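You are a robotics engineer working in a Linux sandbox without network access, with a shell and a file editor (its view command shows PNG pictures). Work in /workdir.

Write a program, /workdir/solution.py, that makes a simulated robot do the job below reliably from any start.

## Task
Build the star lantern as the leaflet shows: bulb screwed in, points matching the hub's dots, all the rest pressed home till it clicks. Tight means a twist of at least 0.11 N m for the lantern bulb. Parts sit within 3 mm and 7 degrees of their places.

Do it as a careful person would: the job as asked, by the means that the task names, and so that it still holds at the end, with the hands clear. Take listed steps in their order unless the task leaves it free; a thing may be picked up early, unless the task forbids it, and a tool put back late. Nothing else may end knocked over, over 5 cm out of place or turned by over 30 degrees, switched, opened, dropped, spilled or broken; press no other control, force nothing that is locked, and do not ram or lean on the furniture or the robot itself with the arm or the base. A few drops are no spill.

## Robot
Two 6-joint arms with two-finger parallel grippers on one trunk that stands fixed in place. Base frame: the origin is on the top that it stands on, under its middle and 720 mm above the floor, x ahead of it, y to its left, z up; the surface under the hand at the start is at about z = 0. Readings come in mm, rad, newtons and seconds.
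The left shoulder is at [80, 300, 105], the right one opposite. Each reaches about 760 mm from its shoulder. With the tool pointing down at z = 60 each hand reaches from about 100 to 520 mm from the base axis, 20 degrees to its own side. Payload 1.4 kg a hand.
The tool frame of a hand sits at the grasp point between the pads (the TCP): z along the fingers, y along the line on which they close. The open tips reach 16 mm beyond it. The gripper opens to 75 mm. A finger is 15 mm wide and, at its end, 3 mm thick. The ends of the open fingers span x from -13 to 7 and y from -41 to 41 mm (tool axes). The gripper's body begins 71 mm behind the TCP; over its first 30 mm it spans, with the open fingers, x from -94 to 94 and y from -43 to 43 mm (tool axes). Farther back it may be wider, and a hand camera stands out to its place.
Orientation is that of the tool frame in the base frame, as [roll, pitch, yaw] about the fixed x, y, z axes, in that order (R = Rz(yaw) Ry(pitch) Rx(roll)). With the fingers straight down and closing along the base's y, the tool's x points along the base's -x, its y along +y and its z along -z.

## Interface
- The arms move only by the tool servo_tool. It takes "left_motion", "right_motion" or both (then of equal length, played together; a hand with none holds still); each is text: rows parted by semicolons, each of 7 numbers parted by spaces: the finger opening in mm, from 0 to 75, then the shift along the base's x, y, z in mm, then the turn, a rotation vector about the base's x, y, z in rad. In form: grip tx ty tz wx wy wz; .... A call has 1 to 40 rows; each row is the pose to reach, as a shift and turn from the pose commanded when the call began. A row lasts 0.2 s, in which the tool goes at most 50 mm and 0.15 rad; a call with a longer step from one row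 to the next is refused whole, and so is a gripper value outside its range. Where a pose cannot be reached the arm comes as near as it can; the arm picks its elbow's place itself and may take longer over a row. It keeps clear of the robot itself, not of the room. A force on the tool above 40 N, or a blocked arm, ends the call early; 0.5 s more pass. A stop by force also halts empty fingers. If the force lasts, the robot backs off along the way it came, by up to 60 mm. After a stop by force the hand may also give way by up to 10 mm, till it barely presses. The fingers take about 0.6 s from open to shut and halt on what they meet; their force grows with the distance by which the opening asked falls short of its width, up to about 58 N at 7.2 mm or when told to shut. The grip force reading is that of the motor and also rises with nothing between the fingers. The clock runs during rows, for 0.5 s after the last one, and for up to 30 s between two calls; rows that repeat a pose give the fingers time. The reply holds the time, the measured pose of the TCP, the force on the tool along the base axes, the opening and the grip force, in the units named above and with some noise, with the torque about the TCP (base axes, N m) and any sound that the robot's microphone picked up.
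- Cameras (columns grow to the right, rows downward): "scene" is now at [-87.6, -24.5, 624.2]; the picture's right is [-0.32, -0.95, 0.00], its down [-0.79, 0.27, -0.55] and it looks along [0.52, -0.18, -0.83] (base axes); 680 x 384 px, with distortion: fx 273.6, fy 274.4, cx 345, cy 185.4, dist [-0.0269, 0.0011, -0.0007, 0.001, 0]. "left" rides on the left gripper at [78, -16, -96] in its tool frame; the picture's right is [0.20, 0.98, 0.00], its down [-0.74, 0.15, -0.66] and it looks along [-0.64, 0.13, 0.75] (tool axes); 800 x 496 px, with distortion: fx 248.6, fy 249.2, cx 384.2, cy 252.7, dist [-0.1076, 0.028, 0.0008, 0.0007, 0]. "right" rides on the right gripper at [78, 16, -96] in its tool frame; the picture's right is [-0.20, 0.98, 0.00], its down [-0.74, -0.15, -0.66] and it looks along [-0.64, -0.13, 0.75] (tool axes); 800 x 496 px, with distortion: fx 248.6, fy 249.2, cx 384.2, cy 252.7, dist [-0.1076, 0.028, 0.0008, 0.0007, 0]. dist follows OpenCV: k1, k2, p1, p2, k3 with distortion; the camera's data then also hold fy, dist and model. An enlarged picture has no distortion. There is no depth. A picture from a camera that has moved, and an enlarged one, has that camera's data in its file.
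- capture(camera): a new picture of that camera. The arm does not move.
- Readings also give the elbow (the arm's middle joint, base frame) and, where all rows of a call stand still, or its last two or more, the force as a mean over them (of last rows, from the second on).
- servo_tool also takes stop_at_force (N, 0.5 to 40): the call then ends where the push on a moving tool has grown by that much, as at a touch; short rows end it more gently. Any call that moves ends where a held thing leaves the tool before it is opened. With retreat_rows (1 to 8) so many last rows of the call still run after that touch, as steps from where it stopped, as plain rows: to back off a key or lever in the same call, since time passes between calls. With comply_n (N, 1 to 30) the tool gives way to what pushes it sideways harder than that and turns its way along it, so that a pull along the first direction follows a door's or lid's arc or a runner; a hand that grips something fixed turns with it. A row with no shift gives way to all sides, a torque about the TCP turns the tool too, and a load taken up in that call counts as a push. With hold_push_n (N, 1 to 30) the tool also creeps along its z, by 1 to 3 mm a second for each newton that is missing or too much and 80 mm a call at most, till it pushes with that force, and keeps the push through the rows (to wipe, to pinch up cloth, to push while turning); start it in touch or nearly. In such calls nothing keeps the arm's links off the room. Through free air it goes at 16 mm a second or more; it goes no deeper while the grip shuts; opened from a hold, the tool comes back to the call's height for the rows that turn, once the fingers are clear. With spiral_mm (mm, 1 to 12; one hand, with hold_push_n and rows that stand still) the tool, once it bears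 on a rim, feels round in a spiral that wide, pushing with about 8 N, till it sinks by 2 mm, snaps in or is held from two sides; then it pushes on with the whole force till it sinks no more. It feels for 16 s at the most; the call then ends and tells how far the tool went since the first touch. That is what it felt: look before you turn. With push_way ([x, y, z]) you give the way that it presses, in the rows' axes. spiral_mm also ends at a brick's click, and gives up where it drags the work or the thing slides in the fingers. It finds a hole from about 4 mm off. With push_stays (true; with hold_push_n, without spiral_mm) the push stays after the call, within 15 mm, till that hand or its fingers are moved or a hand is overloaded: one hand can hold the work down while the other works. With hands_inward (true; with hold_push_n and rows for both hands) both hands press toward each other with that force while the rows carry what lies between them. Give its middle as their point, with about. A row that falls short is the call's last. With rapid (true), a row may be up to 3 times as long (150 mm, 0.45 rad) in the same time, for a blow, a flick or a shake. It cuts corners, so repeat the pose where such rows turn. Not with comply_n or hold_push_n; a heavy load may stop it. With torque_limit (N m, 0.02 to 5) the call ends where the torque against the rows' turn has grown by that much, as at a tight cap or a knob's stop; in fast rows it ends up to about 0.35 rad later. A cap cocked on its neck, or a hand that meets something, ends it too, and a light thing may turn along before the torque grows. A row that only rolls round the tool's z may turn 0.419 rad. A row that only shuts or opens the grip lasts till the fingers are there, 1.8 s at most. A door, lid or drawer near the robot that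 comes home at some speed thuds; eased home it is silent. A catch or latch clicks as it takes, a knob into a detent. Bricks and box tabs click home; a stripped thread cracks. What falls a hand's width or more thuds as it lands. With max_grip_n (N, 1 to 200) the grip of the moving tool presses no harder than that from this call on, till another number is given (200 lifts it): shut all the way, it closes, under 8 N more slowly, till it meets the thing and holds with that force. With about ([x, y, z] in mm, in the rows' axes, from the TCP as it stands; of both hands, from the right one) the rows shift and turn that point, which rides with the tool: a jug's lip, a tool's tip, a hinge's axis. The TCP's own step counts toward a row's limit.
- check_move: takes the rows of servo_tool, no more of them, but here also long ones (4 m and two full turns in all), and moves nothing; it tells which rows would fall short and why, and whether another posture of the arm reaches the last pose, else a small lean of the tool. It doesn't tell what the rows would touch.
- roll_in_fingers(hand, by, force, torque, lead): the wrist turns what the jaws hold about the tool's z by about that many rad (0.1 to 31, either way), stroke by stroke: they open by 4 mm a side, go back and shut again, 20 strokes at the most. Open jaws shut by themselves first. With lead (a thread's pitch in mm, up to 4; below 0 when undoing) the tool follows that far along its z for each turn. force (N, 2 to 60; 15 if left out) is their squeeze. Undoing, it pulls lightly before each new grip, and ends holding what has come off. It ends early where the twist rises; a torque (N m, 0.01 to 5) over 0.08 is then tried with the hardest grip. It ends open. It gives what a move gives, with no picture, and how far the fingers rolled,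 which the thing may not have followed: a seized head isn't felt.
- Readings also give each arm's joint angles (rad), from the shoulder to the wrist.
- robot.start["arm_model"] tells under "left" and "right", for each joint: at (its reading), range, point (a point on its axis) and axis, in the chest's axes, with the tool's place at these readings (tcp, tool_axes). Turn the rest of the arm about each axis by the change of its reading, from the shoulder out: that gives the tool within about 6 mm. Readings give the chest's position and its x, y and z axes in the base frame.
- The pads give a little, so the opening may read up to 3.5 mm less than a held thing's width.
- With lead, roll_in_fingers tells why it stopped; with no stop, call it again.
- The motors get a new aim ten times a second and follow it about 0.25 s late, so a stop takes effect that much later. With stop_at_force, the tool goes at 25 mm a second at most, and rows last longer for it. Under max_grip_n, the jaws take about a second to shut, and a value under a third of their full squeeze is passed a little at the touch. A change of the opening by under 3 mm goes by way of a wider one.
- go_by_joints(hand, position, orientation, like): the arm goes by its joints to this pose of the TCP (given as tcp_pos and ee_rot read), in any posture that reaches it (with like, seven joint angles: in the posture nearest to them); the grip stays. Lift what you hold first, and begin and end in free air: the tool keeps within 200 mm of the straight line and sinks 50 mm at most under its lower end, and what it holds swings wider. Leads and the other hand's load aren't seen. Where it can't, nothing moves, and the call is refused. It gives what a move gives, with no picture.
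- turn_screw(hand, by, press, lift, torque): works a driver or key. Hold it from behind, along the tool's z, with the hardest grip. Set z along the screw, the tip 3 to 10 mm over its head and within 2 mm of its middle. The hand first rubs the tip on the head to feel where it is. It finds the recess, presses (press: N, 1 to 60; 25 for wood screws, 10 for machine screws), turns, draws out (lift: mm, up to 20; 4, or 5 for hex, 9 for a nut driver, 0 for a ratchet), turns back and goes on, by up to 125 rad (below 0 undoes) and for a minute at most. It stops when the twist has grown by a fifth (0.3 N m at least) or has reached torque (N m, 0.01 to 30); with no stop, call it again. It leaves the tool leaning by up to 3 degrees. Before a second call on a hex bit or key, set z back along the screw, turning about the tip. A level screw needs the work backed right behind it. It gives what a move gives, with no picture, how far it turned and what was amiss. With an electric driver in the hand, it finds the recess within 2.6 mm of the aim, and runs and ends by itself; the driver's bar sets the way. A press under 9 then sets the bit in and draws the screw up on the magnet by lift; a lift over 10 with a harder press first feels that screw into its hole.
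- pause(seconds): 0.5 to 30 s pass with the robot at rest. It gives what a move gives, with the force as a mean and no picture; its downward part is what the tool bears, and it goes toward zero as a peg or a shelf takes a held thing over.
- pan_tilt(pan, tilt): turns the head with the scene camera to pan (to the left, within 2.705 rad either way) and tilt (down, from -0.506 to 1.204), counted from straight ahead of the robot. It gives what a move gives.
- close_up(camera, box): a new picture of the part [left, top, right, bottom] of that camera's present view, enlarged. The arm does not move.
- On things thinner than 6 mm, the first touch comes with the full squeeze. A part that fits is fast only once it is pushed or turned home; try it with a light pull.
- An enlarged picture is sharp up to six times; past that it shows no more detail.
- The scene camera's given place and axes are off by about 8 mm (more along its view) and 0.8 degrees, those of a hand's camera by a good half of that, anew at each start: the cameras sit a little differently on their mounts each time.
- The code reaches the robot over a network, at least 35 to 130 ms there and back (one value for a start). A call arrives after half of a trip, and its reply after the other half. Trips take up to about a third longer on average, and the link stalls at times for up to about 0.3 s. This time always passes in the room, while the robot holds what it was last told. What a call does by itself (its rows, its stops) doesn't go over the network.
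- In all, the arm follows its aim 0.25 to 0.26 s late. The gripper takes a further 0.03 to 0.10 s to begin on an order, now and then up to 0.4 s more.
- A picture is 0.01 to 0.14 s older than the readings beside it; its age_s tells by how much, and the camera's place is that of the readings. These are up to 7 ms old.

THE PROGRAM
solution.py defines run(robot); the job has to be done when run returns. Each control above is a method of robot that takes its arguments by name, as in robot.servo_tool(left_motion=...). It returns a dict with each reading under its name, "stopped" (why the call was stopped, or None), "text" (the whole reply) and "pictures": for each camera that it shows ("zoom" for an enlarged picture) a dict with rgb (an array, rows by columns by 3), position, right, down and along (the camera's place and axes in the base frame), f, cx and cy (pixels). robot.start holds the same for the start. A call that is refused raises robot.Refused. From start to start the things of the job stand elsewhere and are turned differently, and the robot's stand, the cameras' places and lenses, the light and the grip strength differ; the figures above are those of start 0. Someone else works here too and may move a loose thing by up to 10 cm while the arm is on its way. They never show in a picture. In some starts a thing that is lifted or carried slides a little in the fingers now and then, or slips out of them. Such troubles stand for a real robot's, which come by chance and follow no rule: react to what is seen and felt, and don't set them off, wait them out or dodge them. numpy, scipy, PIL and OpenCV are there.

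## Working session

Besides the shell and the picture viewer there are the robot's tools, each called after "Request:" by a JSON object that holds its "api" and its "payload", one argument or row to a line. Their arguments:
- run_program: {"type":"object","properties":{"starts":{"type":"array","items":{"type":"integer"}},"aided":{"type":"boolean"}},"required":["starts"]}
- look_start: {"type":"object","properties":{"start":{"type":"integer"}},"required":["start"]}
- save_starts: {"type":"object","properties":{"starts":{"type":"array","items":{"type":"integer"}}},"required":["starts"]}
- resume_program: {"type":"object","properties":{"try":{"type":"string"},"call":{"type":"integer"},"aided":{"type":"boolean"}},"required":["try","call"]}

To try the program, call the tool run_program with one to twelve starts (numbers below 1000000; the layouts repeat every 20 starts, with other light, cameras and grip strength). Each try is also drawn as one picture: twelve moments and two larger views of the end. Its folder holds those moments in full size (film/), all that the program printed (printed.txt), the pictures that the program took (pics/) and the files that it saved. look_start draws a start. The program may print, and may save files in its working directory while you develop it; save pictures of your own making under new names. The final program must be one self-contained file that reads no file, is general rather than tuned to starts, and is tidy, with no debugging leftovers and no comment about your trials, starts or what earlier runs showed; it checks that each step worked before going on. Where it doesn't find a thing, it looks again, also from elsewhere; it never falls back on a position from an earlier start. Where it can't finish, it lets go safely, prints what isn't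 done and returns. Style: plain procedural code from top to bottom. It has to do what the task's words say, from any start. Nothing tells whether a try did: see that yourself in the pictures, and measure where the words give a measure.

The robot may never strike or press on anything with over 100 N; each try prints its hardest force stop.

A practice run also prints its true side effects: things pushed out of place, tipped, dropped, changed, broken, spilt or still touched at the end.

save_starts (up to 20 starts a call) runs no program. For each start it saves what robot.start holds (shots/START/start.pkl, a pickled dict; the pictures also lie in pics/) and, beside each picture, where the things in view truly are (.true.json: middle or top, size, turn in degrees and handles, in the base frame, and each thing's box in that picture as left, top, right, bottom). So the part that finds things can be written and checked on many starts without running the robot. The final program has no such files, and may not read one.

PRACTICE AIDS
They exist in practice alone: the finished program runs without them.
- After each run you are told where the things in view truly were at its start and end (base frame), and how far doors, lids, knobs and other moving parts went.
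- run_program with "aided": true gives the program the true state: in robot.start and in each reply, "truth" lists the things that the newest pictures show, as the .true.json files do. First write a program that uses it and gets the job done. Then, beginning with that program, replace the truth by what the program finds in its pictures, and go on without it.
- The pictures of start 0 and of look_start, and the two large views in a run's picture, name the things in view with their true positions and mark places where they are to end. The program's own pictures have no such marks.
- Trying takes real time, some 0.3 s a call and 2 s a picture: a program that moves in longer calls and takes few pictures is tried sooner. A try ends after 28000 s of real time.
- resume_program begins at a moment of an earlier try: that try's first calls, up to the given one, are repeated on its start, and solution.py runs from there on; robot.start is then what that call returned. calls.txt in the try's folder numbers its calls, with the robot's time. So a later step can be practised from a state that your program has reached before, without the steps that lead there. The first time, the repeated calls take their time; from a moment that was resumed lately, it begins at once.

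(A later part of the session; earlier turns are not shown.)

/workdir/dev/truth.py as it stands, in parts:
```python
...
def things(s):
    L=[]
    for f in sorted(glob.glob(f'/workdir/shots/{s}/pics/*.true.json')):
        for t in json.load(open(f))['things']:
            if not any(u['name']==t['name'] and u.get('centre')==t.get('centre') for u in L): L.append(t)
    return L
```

```bash
cd /workdir/dev; cat x4.py xl.py hooks.py build.py ov.py t_plan.py truth.py; ls ../ ../runs ../shots | head -100
```

```text
UP = np.array([0.0, 0.0, 1.0])
# kind: radius of the joint (below 0 where the part has the hole), tilt in degrees, bearings
JOINT = {"bulb": (5, 10, range(0, 360, 45)), "battery": (6, 12, range(0, 360, 45)), "ring": (-32, 4, range(0, 360, 45)), "dome": (-36, 4, range(0, 360, 45)),
         "tassel": (-3.6, 12, (45, -45)), "loop": (-3.6, 12, (45, -45, 135, -135)), "red point": (-3, 7, (0,)), "yellow point": (-3, 7, (0,)), "green point": (-3, 7, (0,))}
def tilted(part, base, way, along, height, tilt):
    kind = part["kind"]; r = JOINT[kind][0]
    pivot = apply(base, joint_of(kind)) + r * way
    return shift(*(way * along + UP * height)) @ turned(base, np.cross(UP, way) * math.radians(tilt) * np.sign(r), pivot) @ inv(part["pose"])
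def trials(job, part, put, seat, tilts):
    hand, kind = part["hand"], part["kind"]
    r, full, bearings = JOINT[kind]; e = ENTRY[kind]
    star = hub_pose(job["cal"])
    travel(job, hand, true_joints(hand, raised(job, hand, star @ seat @ inv(part["pose"]), OVER.get(kind, 35)), job["cal"]))
    star = see_star(job, hand, part, seat)
    dbg_checkpoint(job, "hover " + kind)
    tip = apply(part["pose"], joint_of(kind))
    def show(tag):
        off, turn = off_seat(job, part, star, seat)
        dbg_note("  ", tag, (off - [0, 0, e]).round(2), turn.round(1))
        return off - [0, 0, e]
    heights = height_map(job, hand)
    for trial, tilt in enumerate(tilts + [1] * 3):
        tilt *= full
        ways = [(star @ seat @ spin("z", b))[:3, 0] for b in bearings]
        ways = sorted(ways, key=lambda w: -min(0.25, joint_room(true_joints(hand, tilted(part, star @ seat, w, 0, e + 8, full), job["cal"]))) + 0.05 * np.random.rand())
        way = ways[0]
        if joint_room(true_joints(hand, tilted(part, star @ seat, way, 0, e + 8, tilt), job["cal"])) < 0.04: tilt = 0
        def pose(along, height, tilt): return tilted(part, star @ seat, way, along, height, tilt)
        back = (1.0 if "point" in kind else 1.8 if abs(r) < 5 else 2.5) * (tilt > 0)
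        dip = abs(r) * math.sin(math.radians(tilt))
        dbg_note("TRIAL", kind, "tilt", tilt, "way", way.round(2))
        move_to(job, hand, pose(-back + 1.5 * ("point" in kind), e + 8, tilt), tries=0)
        star = see_star(job, hand, part, seat)
        move_to(job, hand, pose(-back, e + 2.5, tilt), tolerance=1.0, tries=1, mm=5)
        bear_on(job, hand, [(pose(-back, e - dip - 1, tilt), -UP * 0.5, 3), (pose(-back, e - dip - 1.5, tilt), -UP, 2)], tip)
        star = see_star(job, hand, part, seat)
        show("touch")
        steps = []
        if tilt:
            steps = [(pose(0, e - 2 * dip - .5, tilt), way * 1.5 - UP, 6), (pose(0, e - 2 * dip - .5, tilt / 2), way * 1.5 - UP, 4), (pose(0, e - 3, 0), way - UP, 4)]
        bear_on(job, hand, steps + [(pose(0, e - 4, 0), -UP * 2, 3), (pose(0, e - 4, 0), -UP * 2, 1)], tip)
        star = see_star(job, hand, part, seat)
        off = show("END  ")
        if trial >= len(tilts) - 1 and off[2] < -1.6 and norm(off[:2]) < 1.6: break
        rise(job, hand, 12 - off[2] / 2)
    else:
        return False
    dbg_checkpoint(job, "in " + kind)
    here = shift(*-(star[:3, :3] @ (off * [0, 0, 1] + [0, 0, e]))) @ tool(job, hand)
    for f in (3, 6) if kind == "bulb" else (4, 8, 12, 16, 20, 25, 30):
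        T = tool(job, hand)
        bear_on(job, hand, [(shift(z=-2) @ T, -UP * f, 2), (shift(z=-2) @ T, -UP * f, 2)], tip)
        show("press %d" % f)
    bear_on(job, hand, [(tool(job, hand), -UP * 0, 4)], tip)
    star = see_star(job, hand, part, seat)
    show("unloaded")
    return star
def tbulb():
    t = [t for t in DBG["truth"] or [] if "bulb" in t["name"]]
    return (t[0]["centre"], t[0]["yaw"], t[0]["tilt"]) if t else None
def screw(job, part, star, seat):
    hand = part["hand"]
    axis = apply(star, [0, 0, 0]); top = pose_of(job, part)[2, 3]
    def pose(yaw, z): return shift(axis[0], axis[1], z) @ spin("z", yaw) @ DOWN @ shift(-1, 0, -11)
    now = yaw_of(tool(job, hand) @ inv(DOWN)); z = top + 21
    ok = lambda a: joint_room(true_joints(hand, pose(a, z), job["cal"])) > 0.06
    hi = lo = now
    while ok(hi + 5) and hi < now + 360: hi += 5
    while ok(lo - 5) and lo > now - 360: lo -= 5
    mid = (hi + lo) / 2; hi, lo = min(hi, mid + 80), max(lo, mid - 80)
    dbg_note("SCREW range", lo, now, hi, tbulb())
    def wrench():
        q = joints(job, hand); J = jacobian(hand, q, [0, 0, 0]); J[:3] /= 1000
        return np.linalg.solve(J.T, job[hand]["lead"] * STIFFNESS)
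    for stroke, force in enumerate((8, 8, 8, 8, 8, 8, 12, 16, 24, 40)):
        z = apply(tool(job, hand), [1, 0, 11])[2]
        set_grip(job, hand, 32)
        glide(job, hand, [true_joints(hand, pose(a, z), job["cal"]) for a in np.linspace(now, hi, 20)[1:]])
        set_grip(job, hand, 0, max_grip_n=force)
        dbg_note("stroke", stroke, force, gap(job, hand), job["reading"][hand + "_grasp_force"], "z %.1f" % z, tbulb())
        pieces = np.linspace(hi, lo, 5)
        for a, b in zip(pieces, pieces[1:]):
            bear_on(job, hand, [(pose(c, z - 0.5), -UP * 2, 1) for c in np.linspace(a, b, 9)[1:]], np.zeros(3))
            dbg_note("   yaw %.0f %.1f" % (b, yaw_of(tool(job, hand) @ inv(DOWN))), "z %.1f" % apply(tool(job, hand), [1, 0, 11])[2], "M", job["reading"][hand + "_moment"], wrench().round(2), tbulb())
        now = lo
        bear_on(job, hand, [(tool(job, hand), -UP * 0, 2)], np.zeros(3))
        look(job, hand, axis + [0, 0, 20], 45)
def finish(job, part, put, seat):
    hand, kind = part["hand"], part["kind"]
    let_go(job, part, put["opening"])
    H = hub_pose(job["cal"])
    view = look(job, hand, apply(H @ seat, MIDDLE[kind]), RADIUS[kind] + 35)
    star, _, _ = refit(view, star_mesh(job), H, 3, 0.6, finger_cover(job, view) + [(MESH[kind], H @ seat)], (24, 12, 6, 4))
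    part["pose"], quality, _ = refit(view, MESH[kind], star @ seat, 3, 3, finger_cover(job, view) + [(star_mesh(job), star)], (24, 12, 6, 4))
    dbg_note("RESULT", kind, "%.2f" % quality, *(v.round(2) for v in off_seat(job, part, star, seat)))
    part.update(state="mounted", pose=seat)
def dev_run(robot):
    job = quick(robot, [])
    x, y = job["cal"][HUB_PLACE][:2]
    which = WHICH[(round((x - 283) / 50), round(y / 50))]
    kinds = {STEPS[i][0] for i in which}
    stock(job, kinds)
    for i in which:
        kind, seat = STEPS[i]
        part, put, seat = fetch(job, kind, seat)
        if part is None: continue
        star = trials(job, part, put, seat, [0, 1] if kind in ("bulb", "battery") or len(which) > 4 and "point" in kind else [0, 1, 0, 1])
        if star is False: break
        if kind == "bulb": screw(job, part, star, seat)
        finish(job, part, put, seat)
WHICH = {(1, -1): [0, 1], (1, -5): [3, 12, 6, 10], (2, -2): [0, 1], (2, -4): [4, 6, 8, 9], (0, -2): [3, 12, 8, 9]}
def quick(robot, kinds, hands=None):
    job = begin(robot); DBG["job"] = job
    find_hub(job)
    parking = {hand: choose_parking(job, hand) for hand in HANDS}
    for hand in HANDS: travel(job, hand, parking[hand])
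    for hand in HANDS: job[hand]["parking"] = parking[hand]
    for hand in hands or HANDS: calibrate(job, hand)
    for hand in HANDS: park(job, hand)
    return stock(job, kinds)
def stock(job, kinds):
    H = hub_pose(job["cal"])
    for x, y in ((90, -170), (90, 230), (-170, -170), (-170, 230), (0, -430), (0, 470)):
        if any(missing(job, k) for k in kinds):
            view = scene_view(job, apply(H, [x, y, 0]), 620)
            for kind in kinds:
                for pose in (find_in(job, view, kind) if missing(job, kind) > 0 else ()):
                    job["parts"].append(dict(kind=kind, pose=pose, state="loose"))
                    if not missing(job, kind): break
    return job
def fetch(job, kind, seat, hands=HANDS):
    for _ in range(3):
        plans = [(plan(job, part, seat), part) for part in job["parts"] if part["kind"] == kind and part["state"] == "loose"]
        plans = [(w, p) for w, p in plans if w and w["mounts"] and w["pick"]["hand"] in hands]
        if not plans: break
        way, part = min(plans, key=lambda pair: pair[0]["cost"])
        pick, put = way["pick"], way["put"]
        dbg_note("PLAN", kind, pick["hand"], pick["key"], pick["lean"], "%.1f" % way["cost"])
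        if take(job, part, pick):
            sight_held(job, look(job, pick["hand"], middle_of(kind, pose_of(job, part)), RADIUS[kind] + 10), part)
            return part, put, seat @ put["hold"] @ inv(pick["hold"])
    dbg_note("NOT FETCHED", kind)
    return None, None, None
def see_star(job, hand, part, seat):
    kind, H = part["kind"], hub_pose(job["cal"])
    own = apply(pose_of(job, part), MESH[kind]["points"][::3])
    view = look(job, hand, np.vstack([own, apply(H @ seat, joint_of(kind)) + [[x, y, 0] for x in (-28, 28) for y in (-28, 28)]]), 5)
    covers = finger_cover(job, view) + [(MESH[kind], pose_of(job, part))]
    pose, quality, known = refit(view, star_mesh(job), H, 3, 0.6, covers, (24, 12, 6, 4), about=apply(seat, joint_of(kind)))
    dbg_fit(view, MESH[kind], inv(view["pose"]) @ pose_of(job, part), finger_cover(job, view), 1)
    return pose
import os, pickle, time, traceback
np.set_printoptions(suppress=True, linewidth=200)
DBG = dict(n=0, calls=0, view=None, im=None, t0=time.time(), views=[], job=None, truth=None)
STD = ("time", "left_", "right_", "left joints allow", "right joints allow", "chest", "head pan", "truth")
def dbg_note(*a):
    job = DBG["job"]
    with open("log.txt", "a") as f:
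        print("[%d %.0fs p%d]" % (DBG["calls"], job["reading"]["time"] if job else 0, DBG["n"]), *a, file=f)
def dbg_reading(job, reading):
    DBG["job"] = job
    extra = [l for l in reading["text"].splitlines() if l.strip() and not l.startswith(STD)]
    if extra or reading["stopped"]:
        dbg_note("TEXT", reading["stopped"], " | ".join(extra)[:600], reading["left_ft_force"], reading["right_ft_force"])
def dbg_flush():
    if DBG["im"] is not None:
        os.makedirs("ov", exist_ok=True)
        im = DBG["im"]
        if DBG["last"] is not None:
            for mesh, T, covers, q in DBG["last"].values():
                L = outline(DBG["view"], mesh, T, covers, count=300)
                for u in pixels(DBG["view"], apply(T, L["spots"])):
                    cv2.circle(im, tuple(int(round(v * 8)) for v in u), 8, (255, 255, 0) if q > .4 else (0, 0, 255), -1, cv2.LINE_AA, 3)
        cv2.imwrite("ov/%03d.jpg" % DBG["n"], im, [cv2.IMWRITE_JPEG_QUALITY, 85])
        DBG["im"] = None
def dbg_view(job, view, picture):
    dbg_flush()
    DBG.update(job=job, n=DBG["n"] + 1, view=view, im=view["rgb"][..., ::-1].copy(), last={})
    DBG["views"].append(dict({k: v for k, v in view.items() if k not in ("rgb", "tone", "maps")}, n=DBG["n"], calls=DBG["calls"], truth=DBG["truth"], state=pickle.dumps(dbg_state(job))))
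def dbg_state(job):
    return {k: ({a: b for a, b in v.items() if a not in ("pictures", "arm_model", "truth")} if k == "reading" else v) for k, v in job.items() if k != "robot"}
def dbg_fit(view, mesh, T, covers, quality):
    if view is DBG["view"]:
        key = len(mesh["points"])
        if key not in DBG["last"] or DBG["last"][key][3] < quality:
            DBG["last"][key] = mesh, T, [(m, inv(view["pose"]) @ U) for m, U in covers], quality
def dbg_save():
    pickle.dump(DBG["views"], open("views.pkl", "wb"))
def dbg_checkpoint(job, tag):
    dbg_note("CHECKPOINT", tag, "real %.0f" % (time.time() - DBG["t0"]))
    pickle.dump(dict(dbg_state(job), lens={c: dict(p, rgb=np.zeros(p["rgb"].shape[:2] + (0,), np.uint8)) for c, p in job["robot"].start["pictures"].items()}), open("state_%d.pkl" % DBG["calls"], "wb"))
    dbg_save()
class Counting:
    def __init__(s, robot):
        s._r = robot; s.start = robot.start; s.Refused = robot.Refused
    def __getattr__(s, name):
        def call(**k):
            DBG["calls"] += 1
            r = getattr(s._r, name)(**k)
            if "truth" in r: DBG["truth"] = r["truth"]
            return r
        return call
_fit_step = fit_step
def fit_step(job, kind, seat):
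    dbg_checkpoint(job, kind)
    return _fit_step(job, kind, seat)
_run = run
def run(robot):
    try:
        robot = Counting(robot)
        (dev_run if "dev_run" in globals() else _run)(robot)
    except Exception:
        dbg_note(traceback.format_exc()); print(traceback.format_exc()[-600:])
    dbg_flush(); dbg_save(); dbg_note("END real %.0f" % (time.time() - DBG["t0"]))
import sys,re
# build.py final | build.py dev [extra.py]
src=''
for f in 'a_geo b_kit c_vis d_arm e_find f_plan g_skills h_main'.split():
    t=open('/workdir/dev/%s.py'%f).read()
    t=re.sub(r'^from [a-h]_\w+ import \*\n','',t,flags=re.M)
    src+=t.strip('\n')+'\n\n\n'
if sys.argv[1]=='final':
    src=re.sub(r'^ *dbg_\w+\(.*\n','',src,flags=re.M)
else:
    src+=open('/workdir/dev/hooks.py').read()
    for f in sys.argv[2:]: src+='\n'+open(f).read()
open('/workdir/solution.py','w').write(src.rstrip('\n')+'\n')
compile(src,'solution.py','exec')
import sys,glob,cv2,numpy as np
# ov.py run n n n-n ...  -> pics/a.png
run=glob.glob('/workdir/runs/*'+sys.argv[1])[-1] if '/' not in sys.argv[1] else sys.argv[1]
ns=[]
for a in sys.argv[2:]:
    if '-' in a: x,y=map(int,a.split('-')); ns+=range(x,y+1)
    else: ns.append(int(a))
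ims=[]
for n in ns:
    i=cv2.imread('%s/ov/%03d.jpg'%(run,n))
    if i is None: continue
    i=cv2.resize(i,None,fx=min(800/i.shape[1],499/i.shape[0]),fy=min(800/i.shape[1],499/i.shape[0])); i=cv2.copyMakeBorder(i,0,500-i.shape[0],0,800-i.shape[1],0); cv2.putText(i,str(n),(4,28),0,1,(0,255,255),2); ims.append(i)
cols=1 if len(ims)==1 else 2 if len(ims)<=4 else 3 if len(ims)<=9 else 4
while len(ims)%cols: ims.append(ims[0]*0)
m=np.vstack([np.hstack(ims[i:i+cols]) for i in range(0,len(ims),cols)]); s=min(1,1500/m.shape[1])
cv2.imwrite('/workdir/pics/a.png',cv2.resize(m,None,fx=s,fy=s,interpolation=cv2.INTER_AREA))
import time,builtins,sys,pickle
from f_plan import *
from truth import things
NAME={'red star point':'red point','yellow star point':'yellow point','green star point':'green point','lantern bulb':'bulb','short battery':'battery','locking ring':'ring','lantern dome':'dome','tassel':'tassel','hanging loop':'loop'}
def world(s,sign=1):
    L=things(s); b=np.array([t for t in L if t['name']=='hanging loop'][0]['centre'])+[109,330,0]
    cal=np.zeros(41); cal[HUB_PLACE]=b[0]-2,b[1],0
    job=dict(cal=cal,parts=[],hub_found=True,failures=[],left={},right={})
    for t in L:
        if t['name'] in NAME:
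            k=NAME[t['name']]; tilt=t['tilt']; A=spin('z',t['yaw']+90)
            if k=='tassel': A=A@(spin('y',-5)@spin('x',sign*tilt) if tilt>30 else spin('y',8))
            elif tilt>60: A=A@spin('y',90)
            c=t['centre']; T=shift(c[0],c[1],0)@resting(k,A); T=shift(z=-height_over_ground(job,k,T))@T
            job['parts'].append(dict(kind=k,pose=T,state='loose',truth=t))
    for h in HANDS: job[h]['parking']=choose_parking(job,h)
    return job
if __name__=='__main__':
  for s in map(int,sys.argv[1:]):
    job=world(s); t=time.time(); out=[]
    for kind,seat in STEPS:
        c=[p for p in job['parts'] if p['kind']==kind and p['state']=='loose']
        if not c: out.append(kind[:3]+':?'); continue
        P=[(plan(job,p,seat),p) for p in c]; pl,p=min(P,key=lambda x:x[0]['cost'] if x[0] else 1e9)
        out.append('%s:%s'%(kind[:3],'%s%.0f%s'%(pl['pick']['hand'][0],pl['cost'],'' if pl['mounts'] else '*') if pl else 'NONE'+str((p['truth']['centre'],p['truth']['yaw'],p['truth']['tilt']))))
        p.update(state='mounted',pose=seat)
    print(s,job['cal'][38:40],[round(float(job[h]['parking'][0]),1) for h in HANDS],' '.join(out),'%.0fs'%(time.time()-t),flush=True)
import json,glob,numpy as np
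def things(s):
    L=[]
    for f in sorted(glob.glob(f'/workdir/shots/{s}/pics/*.true.json')):
        for t in json.load(open(f))['things']:
            if not any(u['name']==t['name'] and u.get('centre')==t.get('centre') for u in L): L.append(t)
    return L
../:
dev
pics
runs
shots
solution.py
start0

../runs:
002_start1
003_start1
004_start1
005_start0
005_start2
005_start4
006_start4
007_start0
007_start2
007_start8
008_start12
009_start18
009_start2
009_start4
010_start10
010_start18
010_start4
011_start1
011_start5
012_start0
012_start18
012_start4
012_start5
013_start10
013_start15
013_start18
013_start4
013_start9

../shots:
0
1
10
11
12
13
14
15
16
17
18
19
2
3
4
5
6
7
8
9
```

```bash
cd /workdir; cat dev/lv.py dev/mont.py; python3 - <<'E'
import sys; sys.path.insert(0,'dev')
from truth import things
for t in things(0): print({k:v for k,v in t.items() if k!='box'})
E
```

```text
import pickle,glob,builtins
for n in 'dbg_fit dbg_reading dbg_view'.split(): setattr(builtins,n,lambda *a:None)
builtins.dbg_note=lambda *a:print('   ',*a)
from g_skills import *
from dbg import draw,sheet
np.set_printoptions(suppress=True,linewidth=200,precision=2)
def views(run):
    d=glob.glob('/workdir/runs/*'+run)[-1]; V=pickle.load(open(d+'/views.pkl','rb')); F=sorted(glob.glob(d+'/pics/*zoom*.png'),key=lambda f:int(f.split('/')[-1].split('_')[0]))
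    for v,f in zip(V,F): v['file']=f
    if len(F)!=len(V): print('pics',len(F),'views',len(V))
    return {v['n']:v for v in V}
def load(v):
    rgb=cv2.imread(v['file'])[...,::-1].copy()
    return pickle.loads(v['state']),dict(v,**make_view(dict(rgb=rgb,f=v['f'],cx=v['centre'][0],cy=v['centre'][1])))
import sys,cv2,numpy as np
# mont.py out cols scale files...
out,cols,sc=sys.argv[1],int(sys.argv[2]),float(sys.argv[3])
ims=[cv2.imread(f) for f in sys.argv[4:]]
H=max(i.shape[0] for i in ims);W=max(i.shape[1] for i in ims)
ims=[cv2.copyMakeBorder(i,0,H-i.shape[0],0,W-i.shape[1],cv2.BORDER_CONSTANT) for i in ims]
for i,f in zip(ims,sys.argv[4:]): cv2.putText(i,f.split('/')[-1][:-4],(4,18),0,0.6,(0,255,255),1)
while len(ims)%cols: ims.append(ims[0]*0)
m=np.vstack([np.hstack(ims[i:i+cols]) for i in range(0,len(ims),cols)])
cv2.imwrite(out,cv2.resize(m,None,fx=sc,fy=sc,interpolation=cv2.INTER_AREA if sc<1 else cv2.INTER_CUBIC))
{'name': 'red star point', 'centre': [623.0, 161.0, 13.0], 'size': [54.0, 91.0, 25.0], 'yaw': -161.0, 'tilt': 0, 'foot_top_z': [0.0, 25.0]}
{'name': 'yellow star point', 'centre': [144.0, 110.0, 13.0], 'size': [54.0, 91.0, 25.0], 'yaw': 43.0, 'tilt': 0, 'foot_top_z': [0.0, 25.0]}
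{'name': 'yellow star point', 'centre': [451.0, 117.0, 22.0], 'size': [54.0, 91.0, 25.0], 'yaw': 61.0, 'tilt': 0, 'foot_top_z': [9.0, 34.0]}
{'name': 'green star point', 'centre': [371.0, 329.0, 13.0], 'size': [54.0, 91.0, 25.0], 'yaw': -138.0, 'tilt': 0, 'foot_top_z': [0.0, 25.0]}
{'name': 'green star point', 'centre': [325.0, 197.0, 22.0], 'size': [54.0, 91.0, 25.0], 'yaw': 50.0, 'tilt': 0, 'foot_top_z': [9.0, 34.0]}
{'name': 'lantern bulb', 'centre': [436.0, -18.0, 26.0], 'size': [18.0, 18.0, 34.0], 'yaw': 175.0, 'tilt': 0, 'foot_top_z': [9.0, 43.0]}
{'name': 'short battery', 'centre': [448.0, -325.0, 24.0], 'size': [12.0, 12.0, 30.0], 'yaw': 150.0, 'tilt': 0, 'foot_top_z': [9.0, 39.0]}
{'name': 'short battery', 'centre': [347.0, -466.0, 24.0], 'size': [12.0, 12.0, 30.0], 'yaw': -100.0, 'tilt': 0, 'foot_top_z': [9.0, 39.0]}
{'name': 'locking ring', 'centre': [347.0, -243.0, 19.0], 'size': [98.0, 98.0, 20.0], 'yaw': 107.0, 'tilt': 0, 'foot_top_z': [9.0, 29.0]}
{'name': 'lantern dome', 'centre': [157.0, -464.0, 30.0], 'size': [78.0, 78.0, 60.0], 'yaw': 166.0, 'tilt': 0, 'foot_top_z': [0.0, 60.0]}
{'name': 'tassel', 'centre': [179.0, -253.0, 9.0], 'size': [24.0, 72.0, 26.0], 'yaw': 22.0, 'tilt': 11, 'foot_top_z': [-9.0, 27.0]}
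{'name': 'tassel', 'centre': [263.0, -297.0, 18.0], 'size': [24.0, 72.0, 26.0], 'yaw': 13.0, 'tilt': 81, 'foot_top_z': [2.0, 34.0]}
{'name': 'hanging loop', 'centre': [276.0, -430.0, 30.0], 'size': [24.0, 37.0, 10.0], 'yaw': -90.0, 'tilt': 0, 'foot_top_z': [25.0, 35.0]}
{'name': 'lantern hub', 'centre': [377.0, -100.0, 19.0], 'size': [118.0, 112.0, 20.0], 'yaw': -90.0, 'tilt': 0, 'foot_top_z': [9.0, 29.0]}
{'name': 'black project board', 'centre': [385.0, -100.0, 15.0], 'size': [760.0, 320.0, 30.0], 'yaw': -90.0, 'tilt': 0, 'foot_top_z': [0.0, 30.0]}
{'name': 'star lantern leaflet', 'centre': [653.0, -410.0, 133.0], 'size': [420.0, 193.0, 265.0], 'yaw': -90.0, 'tilt': 0, 'foot_top_z': [0.0, 265.0]}
```

View /workdir/start0/pics/000_scene.png

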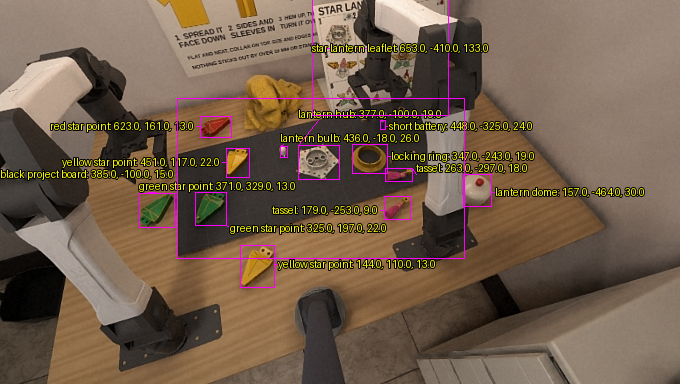

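```bash
cd /workdir/runs; grep -h -o "heard[^|\[]*" */log.txt | sort | uniq -c; grep -A70 "SCREW" 013_start4/log.txt | cut -c1-170 | head -50; cd ..; python3 - <<'E'
import sys; sys.path.insert(0,'dev')
from truth import things
for s in range(20):
    L=things(s)
    print(s,[(t['centre'],t['yaw'],t['tilt']) for t in L if t['name']=='tassel'])
E
```

```text
      2 heard: snap 
[75 87s p39] SCREW range -38.03524069995837 104.46475930004162 121.96475930004164 ([333.0, -50.0, 40.0], -8.0, 0)
[78 92s p39] stroke 0 8 17.6 7.0 z 42.2 ([333.0, -50.0, 40.0], -8.0, 0)
[79 96s p39]    yaw 82 82.6 z 39.1 M [0.05, 0.02, 0.09] [ 6.86  6.14  1.05 -1.55  1.67 -0.34] ([333.0, -50.0, 39.0], -47.0, 0)
[80 100s p39]    yaw 42 42.3 z 38.6 M [0.02, 0.05, 0.12] [ 5.15  4.58  0.5  -1.09  1.36 -0.08] ([333.0, -50.0, 39.0], -88.0, 0)
[81 103s p39]    yaw 2 2.7 z 38.6 M [-0.02, 0.02, 0.09] [-9.66 -6.69 -3.08  1.73 -2.15 -0.58] ([333.0, -50.0, 39.0], -127.0, 0)
[82 107s p39]    yaw -38 -37.8 z 38.1 M [0.07, -0.02, 0.03] [-9.56 -6.34 -2.94  1.77 -2.15 -0.66] ([333.0, -49.0, 39.0], -168.0, 0)
[88 117s p40] stroke 1 8 17.6 5.8 z 38.0 ([333.0, -50.0, 39.0], -168.0, 0)
[89 121s p40]    yaw 82 82.8 z 35.2 M [-0.04, -0.1, 0.09] [ 5.83  5.94  0.48 -1.44  1.42 -0.37] ([333.0, -50.0, 39.0], 154.0, 0)
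[90 124s p40]    yaw 42 42.3 z 34.6 M [-0.05, -0.06, 0.07] [ 3.62  3.54 -0.27 -0.82  0.95 -0.09] ([333.0, -50.0, 38.0], 113.0, 0)
[91 128s p40]    yaw 2 2.5 z 34.4 M [-0.03, 0.06, 0.09] [-7.17 -5.67 -2.27  1.47 -1.63 -0.46] ([333.0, -50.0, 38.0], 74.0, 0)
[92 131s p40]    yaw -38 -37.5 z 34.0 M [-0.03, -0.03, 0.09] [-12.58  -8.71  -3.97   2.37  -2.91  -0.9 ] ([333.0, -50.0, 38.0], 34.0, 0)
[98 141s p41] stroke 2 8 17.6 6.0 z 34.1 ([333.0, -50.0, 38.0], 34.0, 0)
[99 145s p41]    yaw 82 82.8 z 30.8 M [0.02, 0.02, 0.06] [ 6.45  5.96  0.79 -1.46  1.59 -0.37] ([333.0, -50.0, 38.0], -4.0, 0)
[100 148s p41]    yaw 42 43.3 z 30.7 M [0.0, 0.02, 0.15] [ 3.08  2.82 -0.69 -0.53  0.74 -0.26] ([333.0, -50.0, 38.0], -54.0, 0)
[101 152s p41]    yaw 2 3.0 z 30.9 M [0.0, 0.1, 0.11] [-7.67 -6.78 -2.73  1.73 -2.01 -0.61] ([333.0, -50.0, 37.0], -80.0, 0)
[102 156s p41]    yaw -38 -36.7 z 30.4 M [-0.07, -0.03, 0.07] [-8.7  -7.78 -2.48  1.71 -2.31 -0.87] ([333.0, -50.0, 37.0], -117.0, 0)
[108 165s p42] stroke 3 8 17.6 7.0 z 30.5 ([334.0, -50.0, 37.0], -116.0, 0)
[109 169s p42]    yaw 82 82.7 z 29.3 M [-0.01, -0.05, 0.06] [ 5.47  5.79 -0.57 -1.28  1.39 -0.34] ([333.0, -50.0, 37.0], -155.0, 0)
[110 172s p42]    yaw 42 51.1 z 28.6 M [-0.01, -0.02, 1.42] [ 7.01  6.55  0.23 -1.43  1.76 -1.5 ] ([333.0, -50.0, 37.0], 176.0, 0)
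[111 176s p42]    yaw 2 28.2 z 29.0 M [-0.71, -0.08, 3.89] [-7.34 -7.44 -3.4   1.91 -1.66 -4.31] ([326.0, -52.0, 37.0], 157.0, 0)
[112 180s p42]    yaw -38 -7.0 z 28.9 M [-0.44, 0.22, 4.79] [-15.87 -12.75  -5.71   3.17  -3.71  -5.77] ([309.0, -49.0, 37.0], 123.0, 0)
[118 200s p43] stroke 4 8 29.6 5.5 z 29.4 ([310.0, -49.0, 38.0], -136.0, 1)
[119 204s p43]    yaw 82 88.5 z 30.5 M [0.03, -0.08, 0.17] [-1.45 -4.9  -5.85  1.42 -1.21 -1.01] ([310.0, -49.0, 37.0], -153.0, 0)
[120 207s p43]    yaw 42 49.0 z 32.8 M [-0.07, 0.12, 0.09] [-30.41 -36.69 -17.4    8.22  -7.77  -1.72] ([311.0, -48.0, 39.0], 166.0, 3)
[121 210s p43]    yaw 2 9.5 z 32.3 M [0.0, -0.01, 0.1] [-74.94 -70.11 -29.44  16.02 -17.18  -5.26] ([311.0, -49.0, 39.0], 126.0, 3)
[122 214s p43]    yaw -38 -29.4 z 31.3 M [-0.03, -0.01, 0.13] [-80.02 -61.91 -29.09  15.11 -18.58  -7.46] ([311.0, -49.0, 39.0], 106.0, 3)
[128 226s p44] stroke 5 8 7.0 8.1 z 36.8 ([309.0, -49.0, 37.0], 111.0, 0)
[129 230s p44]    yaw 82 84.6 z 34.0 M [0.04, 0.0, 0.28] [ 3.85  2.11 -0.32 -0.69  1.09 -0.54] ([309.0, -49.0, 37.0], 109.0, 0)
[130 233s p44]    yaw 42 46.4 z 33.5 M [0.04, -0.07, 0.43] [-5.12 -6.02 -4.08  1.53 -1.02 -0.76] ([309.0, -49.0, 37.0], 109.0, 0)
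[131 236s p44]    yaw 2 5.2 z 34.1 M [0.0, 0.0, 0.29] [-30.92 -23.27 -12.03   6.29  -7.07  -1.43] ([309.0, -49.0, 37.0], 110.0, 0)
[132 238s p44] TEXT stopped in row 4 (right hand): the held thing left the tool; the commanded pose is now the measured one stopped in row 4 (right hand): the held thing 
[132 238s p44]    yaw -38 -0.6 z 36.0 M [-0.01, 0.04, -0.02] [-0. -0. -0. -0.  0. -0.] ([309.0, -49.0, 37.0], 110.0, 0)
[138 249s p45] stroke 6 12 4.3 13.8 z 36.2 ([309.0, -49.0, 37.0], 111.0, 0)
[139 253s p45]    yaw 82 84.5 z 32.1 M [0.08, -0.09, 0.4] [-0.09  1.18 -1.14 -0.51  0.03 -0.49] ([309.0, -49.0, 37.0], 109.0, 0)
[140 256s p45]    yaw 42 47.3 z 32.2 M [-0.03, -0.21, 0.73] [ 9.65 11.43  3.   -2.94  2.35 -0.79] ([309.0, -49.0, 37.0], 109.0, 0)
[141 260s p45]    yaw 2 8.3 z 33.1 M [-0.09, 0.02, 1.08] [16.09 17.54  7.16 -4.17  3.87 -0.42] ([309.0, -49.0, 37.0], 109.0, 0)
[142 264s p45]    yaw -38 -34.8 z 33.2 M [0.05, -0.1, 0.37] [19.39 19.06  6.2  -4.07  4.34  0.52] ([309.0, -49.0, 37.0], 110.0, 0)
[148 274s p46] stroke 7 16 7.4 34.0 z 32.8 ([309.0, -49.0, 37.0], 107.0, 0)
[149 278s p46]    yaw 82 84.5 z 31.3 M [0.08, -0.08, 0.36] [ 8.14 10.63  1.34 -2.57  2.22 -0.71] ([309.0, -49.0, 37.0], 105.0, 0)
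[150 281s p46]    yaw 42 48.4 z 31.4 M [0.16, -0.13, 1.04] [22.8  24.21  7.22 -5.95  5.6  -0.87] ([309.0, -49.0, 37.0], 105.0, 0)
[151 285s p46]    yaw 2 8.8 z 32.2 M [0.12, -0.06, 0.95] [28.85 28.54 11.13 -7.    6.97  0.04] ([309.0, -49.0, 37.0], 105.0, 0)
[152 290s p46]    yaw -38 -29.1 z 32.2 M [0.04, -0.16, 1.36] [35.18 31.52 11.68 -7.54  8.61  0.3 ] ([309.0, -49.0, 37.0], 105.0, 0)
[158 300s p47] stroke 8 24 10.1 24.2 z 31.6 ([309.0, -49.0, 37.0], 95.0, 0)
[159 304s p47]    yaw 82 84.8 z 30.2 M [0.06, -0.23, 0.4] [12.44 17.94  3.49 -4.28  3.3  -0.89] ([309.0, -49.0, 37.0], 93.0, 0)
[160 308s p47]    yaw 42 47.5 z 30.3 M [-0.04, -0.23, 0.84] [31.97 34.26 11.07 -8.47  7.79 -0.47] ([309.0, -49.0, 37.0], 93.0, 0)
[161 311s p47]    yaw 2 22.6 z 31.1 M [-0.35, -0.08, 3.27] [ 43.04  41.85  17.64 -10.54  10.98  -1.87] ([309.0, -49.0, 37.0], 92.0, 0)
[162 315s p47]    yaw -38 -27.9 z 30.9 M [0.04, -0.3, 1.6] [ 55.41  47.32  19.73 -11.88  13.77   1.22] ([309.0, -48.0, 37.0], 93.0, 0)
[168 326s p48] stroke 9 40 2.3 34.6 z 31.5 ([304.0, -57.0, 36.0], 77.0, 0)
[169 330s p48]    yaw 82 86.6 z 32.9 M [0.01, -0.14, 0.66] [13.02 19.07  2.61 -4.67  3.3  -1.2 ] ([308.0, -48.0, 36.0], 52.0, 0)
[170 334s p48] TEXT stopped in row 13 (right hand): the held thing left the tool; the commanded pose is now the measured one stopped in row 13 (right hand): the held thin
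0 [([179.0, -253.0, 9.0], 22.0, 11), ([263.0, -297.0, 18.0], 13.0, 81)]
1 [([197.0, -233.0, 9.0], -148.0, 66), ([265.0, -234.0, 18.0], -15.0, 81)]
2 [([310.0, -43.0, 18.0], 90.0, 63), ([136.0, -218.0, 9.0], -62.0, 66)]
3 [([359.0, -335.0, 18.0], 80.0, 63), ([190.0, -537.0, 9.0], -127.0, 81)]
4 [([327.0, -492.0, 9.0], -14.0, 11), ([145.0, -279.0, 9.0], 175.0, 11)]
5 [([278.0, -163.0, 18.0], -11.0, 63), ([170.0, -389.0, 9.0], -116.0, 11)]
6 [([500.0, -211.0, 18.0], 21.0, 63), ([207.0, -283.0, 10.0], 105.0, 5)]
7 [([192.0, -205.0, 9.0], 157.0, 63), ([387.0, -334.0, 18.0], 137.0, 63)]
8 [([123.0, -447.0, 18.0], -27.0, 11), ([177.0, -344.0, 18.0], 130.0, 63)]
9 [([205.0, -408.0, 10.0], 105.0, 5), ([427.0, -619.0, 9.0], -48.0, 11)]
10 [([93.0, -472.0, 12.0], -60.0, 16), ([160.0, -316.0, 18.0], 85.0, 63)]
11 [([195.0, -236.0, 12.0], -155.0, 178), ([262.0, -57.0, 18.0], 32.0, 63)]
12 [([382.0, -404.0, 18.0], 83.0, 81), ([176.0, -331.0, 9.0], -140.0, 63)]
13 [([414.0, -529.0, 9.0], 2.0, 11), ([494.0, -225.0, 18.0], 121.0, 63)]
14 [([118.0, 121.0, 9.0], -23.0, 79), ([109.0, -28.0, 9.0], -60.0, 11)]
15 [([225.0, -202.0, 17.0], 91.0, 7), ([351.0, -524.0, 9.0], 29.0, 28)]
16 [([182.0, -48.0, 9.0], 149.0, 28), ([404.0, -515.0, 12.0], -2.0, 19)]
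17 [([186.0, -478.0, 9.0], -173.0, 11), ([329.0, -507.0, 18.0], 19.0, 63)]
18 [([200.0, -302.0, 18.0], -67.0, 81), ([134.0, -473.0, 9.0], -83.0, 11)]
19 [([97.0, -577.0, 9.0], 178.0, 11), ([63.0, -513.0, 9.0], -77.0, 11)]
```

```bash
cd /workdir/dev; timeout 560 python3 t_plan.py $(seq 0 9) > /tmp/p1.txt & timeout 560 python3 t_plan.py $(seq 10 19) > /tmp/p2.txt; wait; cat /tmp/p1.txt /tmp/p2.txt
```

```text
0 [ 383. -100.] [0.8, -1.2] bul:r2 bat:r4 bat:r2 red:l19* yel:r3 yel:l10* gre:l6 gre:l11* rin:r0 dom:r1 tas:r1 tas:r31* loo:r2 19s
1 [ 383. -200.] [0.3, -1.2] bul:r0 bat:r4 bat:r10 red:r8* yel:r7 yel:r12 gre:r5 gre:l12* rin:r0 dom:r4 tas:r30* tas:r31* loo:r2 28s
2 [333. 150.] [1.2, -0.2] bul:l0 bat:l2 bat:l4 red:l11 yel:l3 yel:l5 gre:l7 gre:l2 rin:l3 dom:r4 tas:l21* tas:NONE([136.0, -218.0, 9.0], -62.0, 66) loo:l3 23s
3 [ 383. -200.] [0.3, -1.2] bul:r0 bat:r2 bat:? red:r7 yel:r3 yel:r3 gre:r4 gre:l11* rin:r0 dom:r1 tas:r29* tas:NONE([359.0, -335.0, 18.0], 80.0, 63) loo:r2 21s
4 [333. -50.] [1.2, -1.2] bul:r0 bat:r6 bat:r2 red:l13* yel:l3 yel:r4 gre:l4 gre:l4 rin:r0 dom:r1 tas:r1 tas:r6 loo:r3 3s
5 [ 383. -200.] [0.3, -1.2] bul:r1 bat:r2 bat:r2 red:l14* yel:r6 yel:r3 gre:r4 gre:l11* rin:r0 dom:r2 tas:r31* tas:r14* loo:r2 28s
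6 [ 383. -200.] [0.3, -1.2] bul:r11* bat:r2 bat:r2 red:r15* yel:r2 yel:NONE([639.0, 120.0, 13.0], 61.0, 0) gre:l10 gre:NONE([382.0, -69.0, 22.0], 130.0, 0) rin:r0 dom:r1 tas:r1 tas:r39* loo:r2 17s
7 [ 383. -100.] [0.8, -1.2] bul:r1 bat:r4 bat:r2 red:l10* yel:l5 yel:l10* gre:r4 gre:r6 rin:r0 dom:r2 tas:r12 tas:l32* loo:r2 20s
8 [ 283. -200.] [0.3, -1.2] bul:r0 bat:r2 bat:? red:r2 yel:r6 yel:l9* gre:r6 gre:l11* rin:r0 dom:r0 tas:r1 tas:NONE([177.0, -344.0, 18.0], 130.0, 63) loo:r0 19s
9 [ 383. -200.] [0.3, -1.2] bul:r2 bat:r2 bat:r2 red:l8* yel:r5 yel:r3 gre:r4 gre:l11* rin:r0 dom:r2 tas:r1 tas:r3 loo:r2 5s
10 [ 283. -100.] [0.8, -1.2] bul:r0 bat:r5 bat:r2 red:l7 yel:l5 yel:l12* gre:r4 gre:l6 rin:r0 dom:r0 tas:r1 tas:r12 loo:r1 16s
11 [ 383. -100.] [0.8, -1.2] bul:r0 bat:r4 bat:r3 red:l10* yel:l6 yel:r10 gre:l7 gre:NONE([94.0, -112.0, 13.0], -161.0, 0) rin:r0 dom:r2 tas:r29* tas:r32* loo:r2 22s
12 [ 383. -200.] [0.3, -1.2] bul:r2 bat:r2 bat:r2 red:r1 yel:r6 yel:r5 gre:r4 gre:l11* rin:r1 dom:r1 tas:r39* tas:NONE([382.0, -404.0, 18.0], 83.0, 81) loo:r2 24s
13 [ 383. -100.] [0.8, -1.2] bul:r1 bat:r4 bat:? red:l11* yel:l3 yel:r3 gre:l6 gre:l11* rin:r0 dom:r2 tas:r1 tas:l23* loo:r2 15s
14 [333. 150.] [1.2, -0.2] bul:r7* bat:r6 bat:r10* red:l2 yel:l2 yel:l10* gre:l5 gre:l8 rin:l1 dom:r4 tas:l12* tas:NONE([118.0, 121.0, 9.0], -23.0, 79) loo:l3 8s
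15 [ 383. -100.] [0.8, -1.2] bul:r0 bat:r4 bat:l6 red:l9* yel:l4 yel:l10* gre:l6 gre:l18* rin:r0 dom:r2 tas:r1 tas:r1 loo:r2 8s
16 [ 383. -100.] [0.8, -1.2] bul:r0 bat:r4 bat:NONE([460.0, -499.0, 6.0], -180.0, 90) red:l13* yel:l3 yel:r5 gre:l7 gre:NONE([138.0, -15.0, 13.0], -97.0, 0) rin:r0 dom:r1 tas:r1 tas:r1 loo:r2 3s
17 [ 383. -200.] [0.3, -1.2] bul:r1 bat:r2 bat:r2 red:l12* yel:r3 yel:l9* gre:r4 gre:r5 rin:r0 dom:r4 tas:r1 tas:r16 loo:r2 21s
18 [ 333. -250.] [0.2, -1.2] bul:r0 bat:r2 bat:r2 red:r2 yel:r2 yel:r2 gre:r4 gre:l11* rin:r0 dom:r2 tas:r1 tas:NONE([200.0, -302.0, 18.0], -67.0, 81) loo:r1 4s
19 [ 283. -200.] [0.3, -1.2] bul:r0 bat:r2 bat:r2 red:r7 yel:l8 yel:l9* gre:r4 gre:l11* rin:r0 dom:r2 tas:r1 tas:NONE([97.0, -577.0, 9.0], 178.0, 11) loo:r0 16s
```

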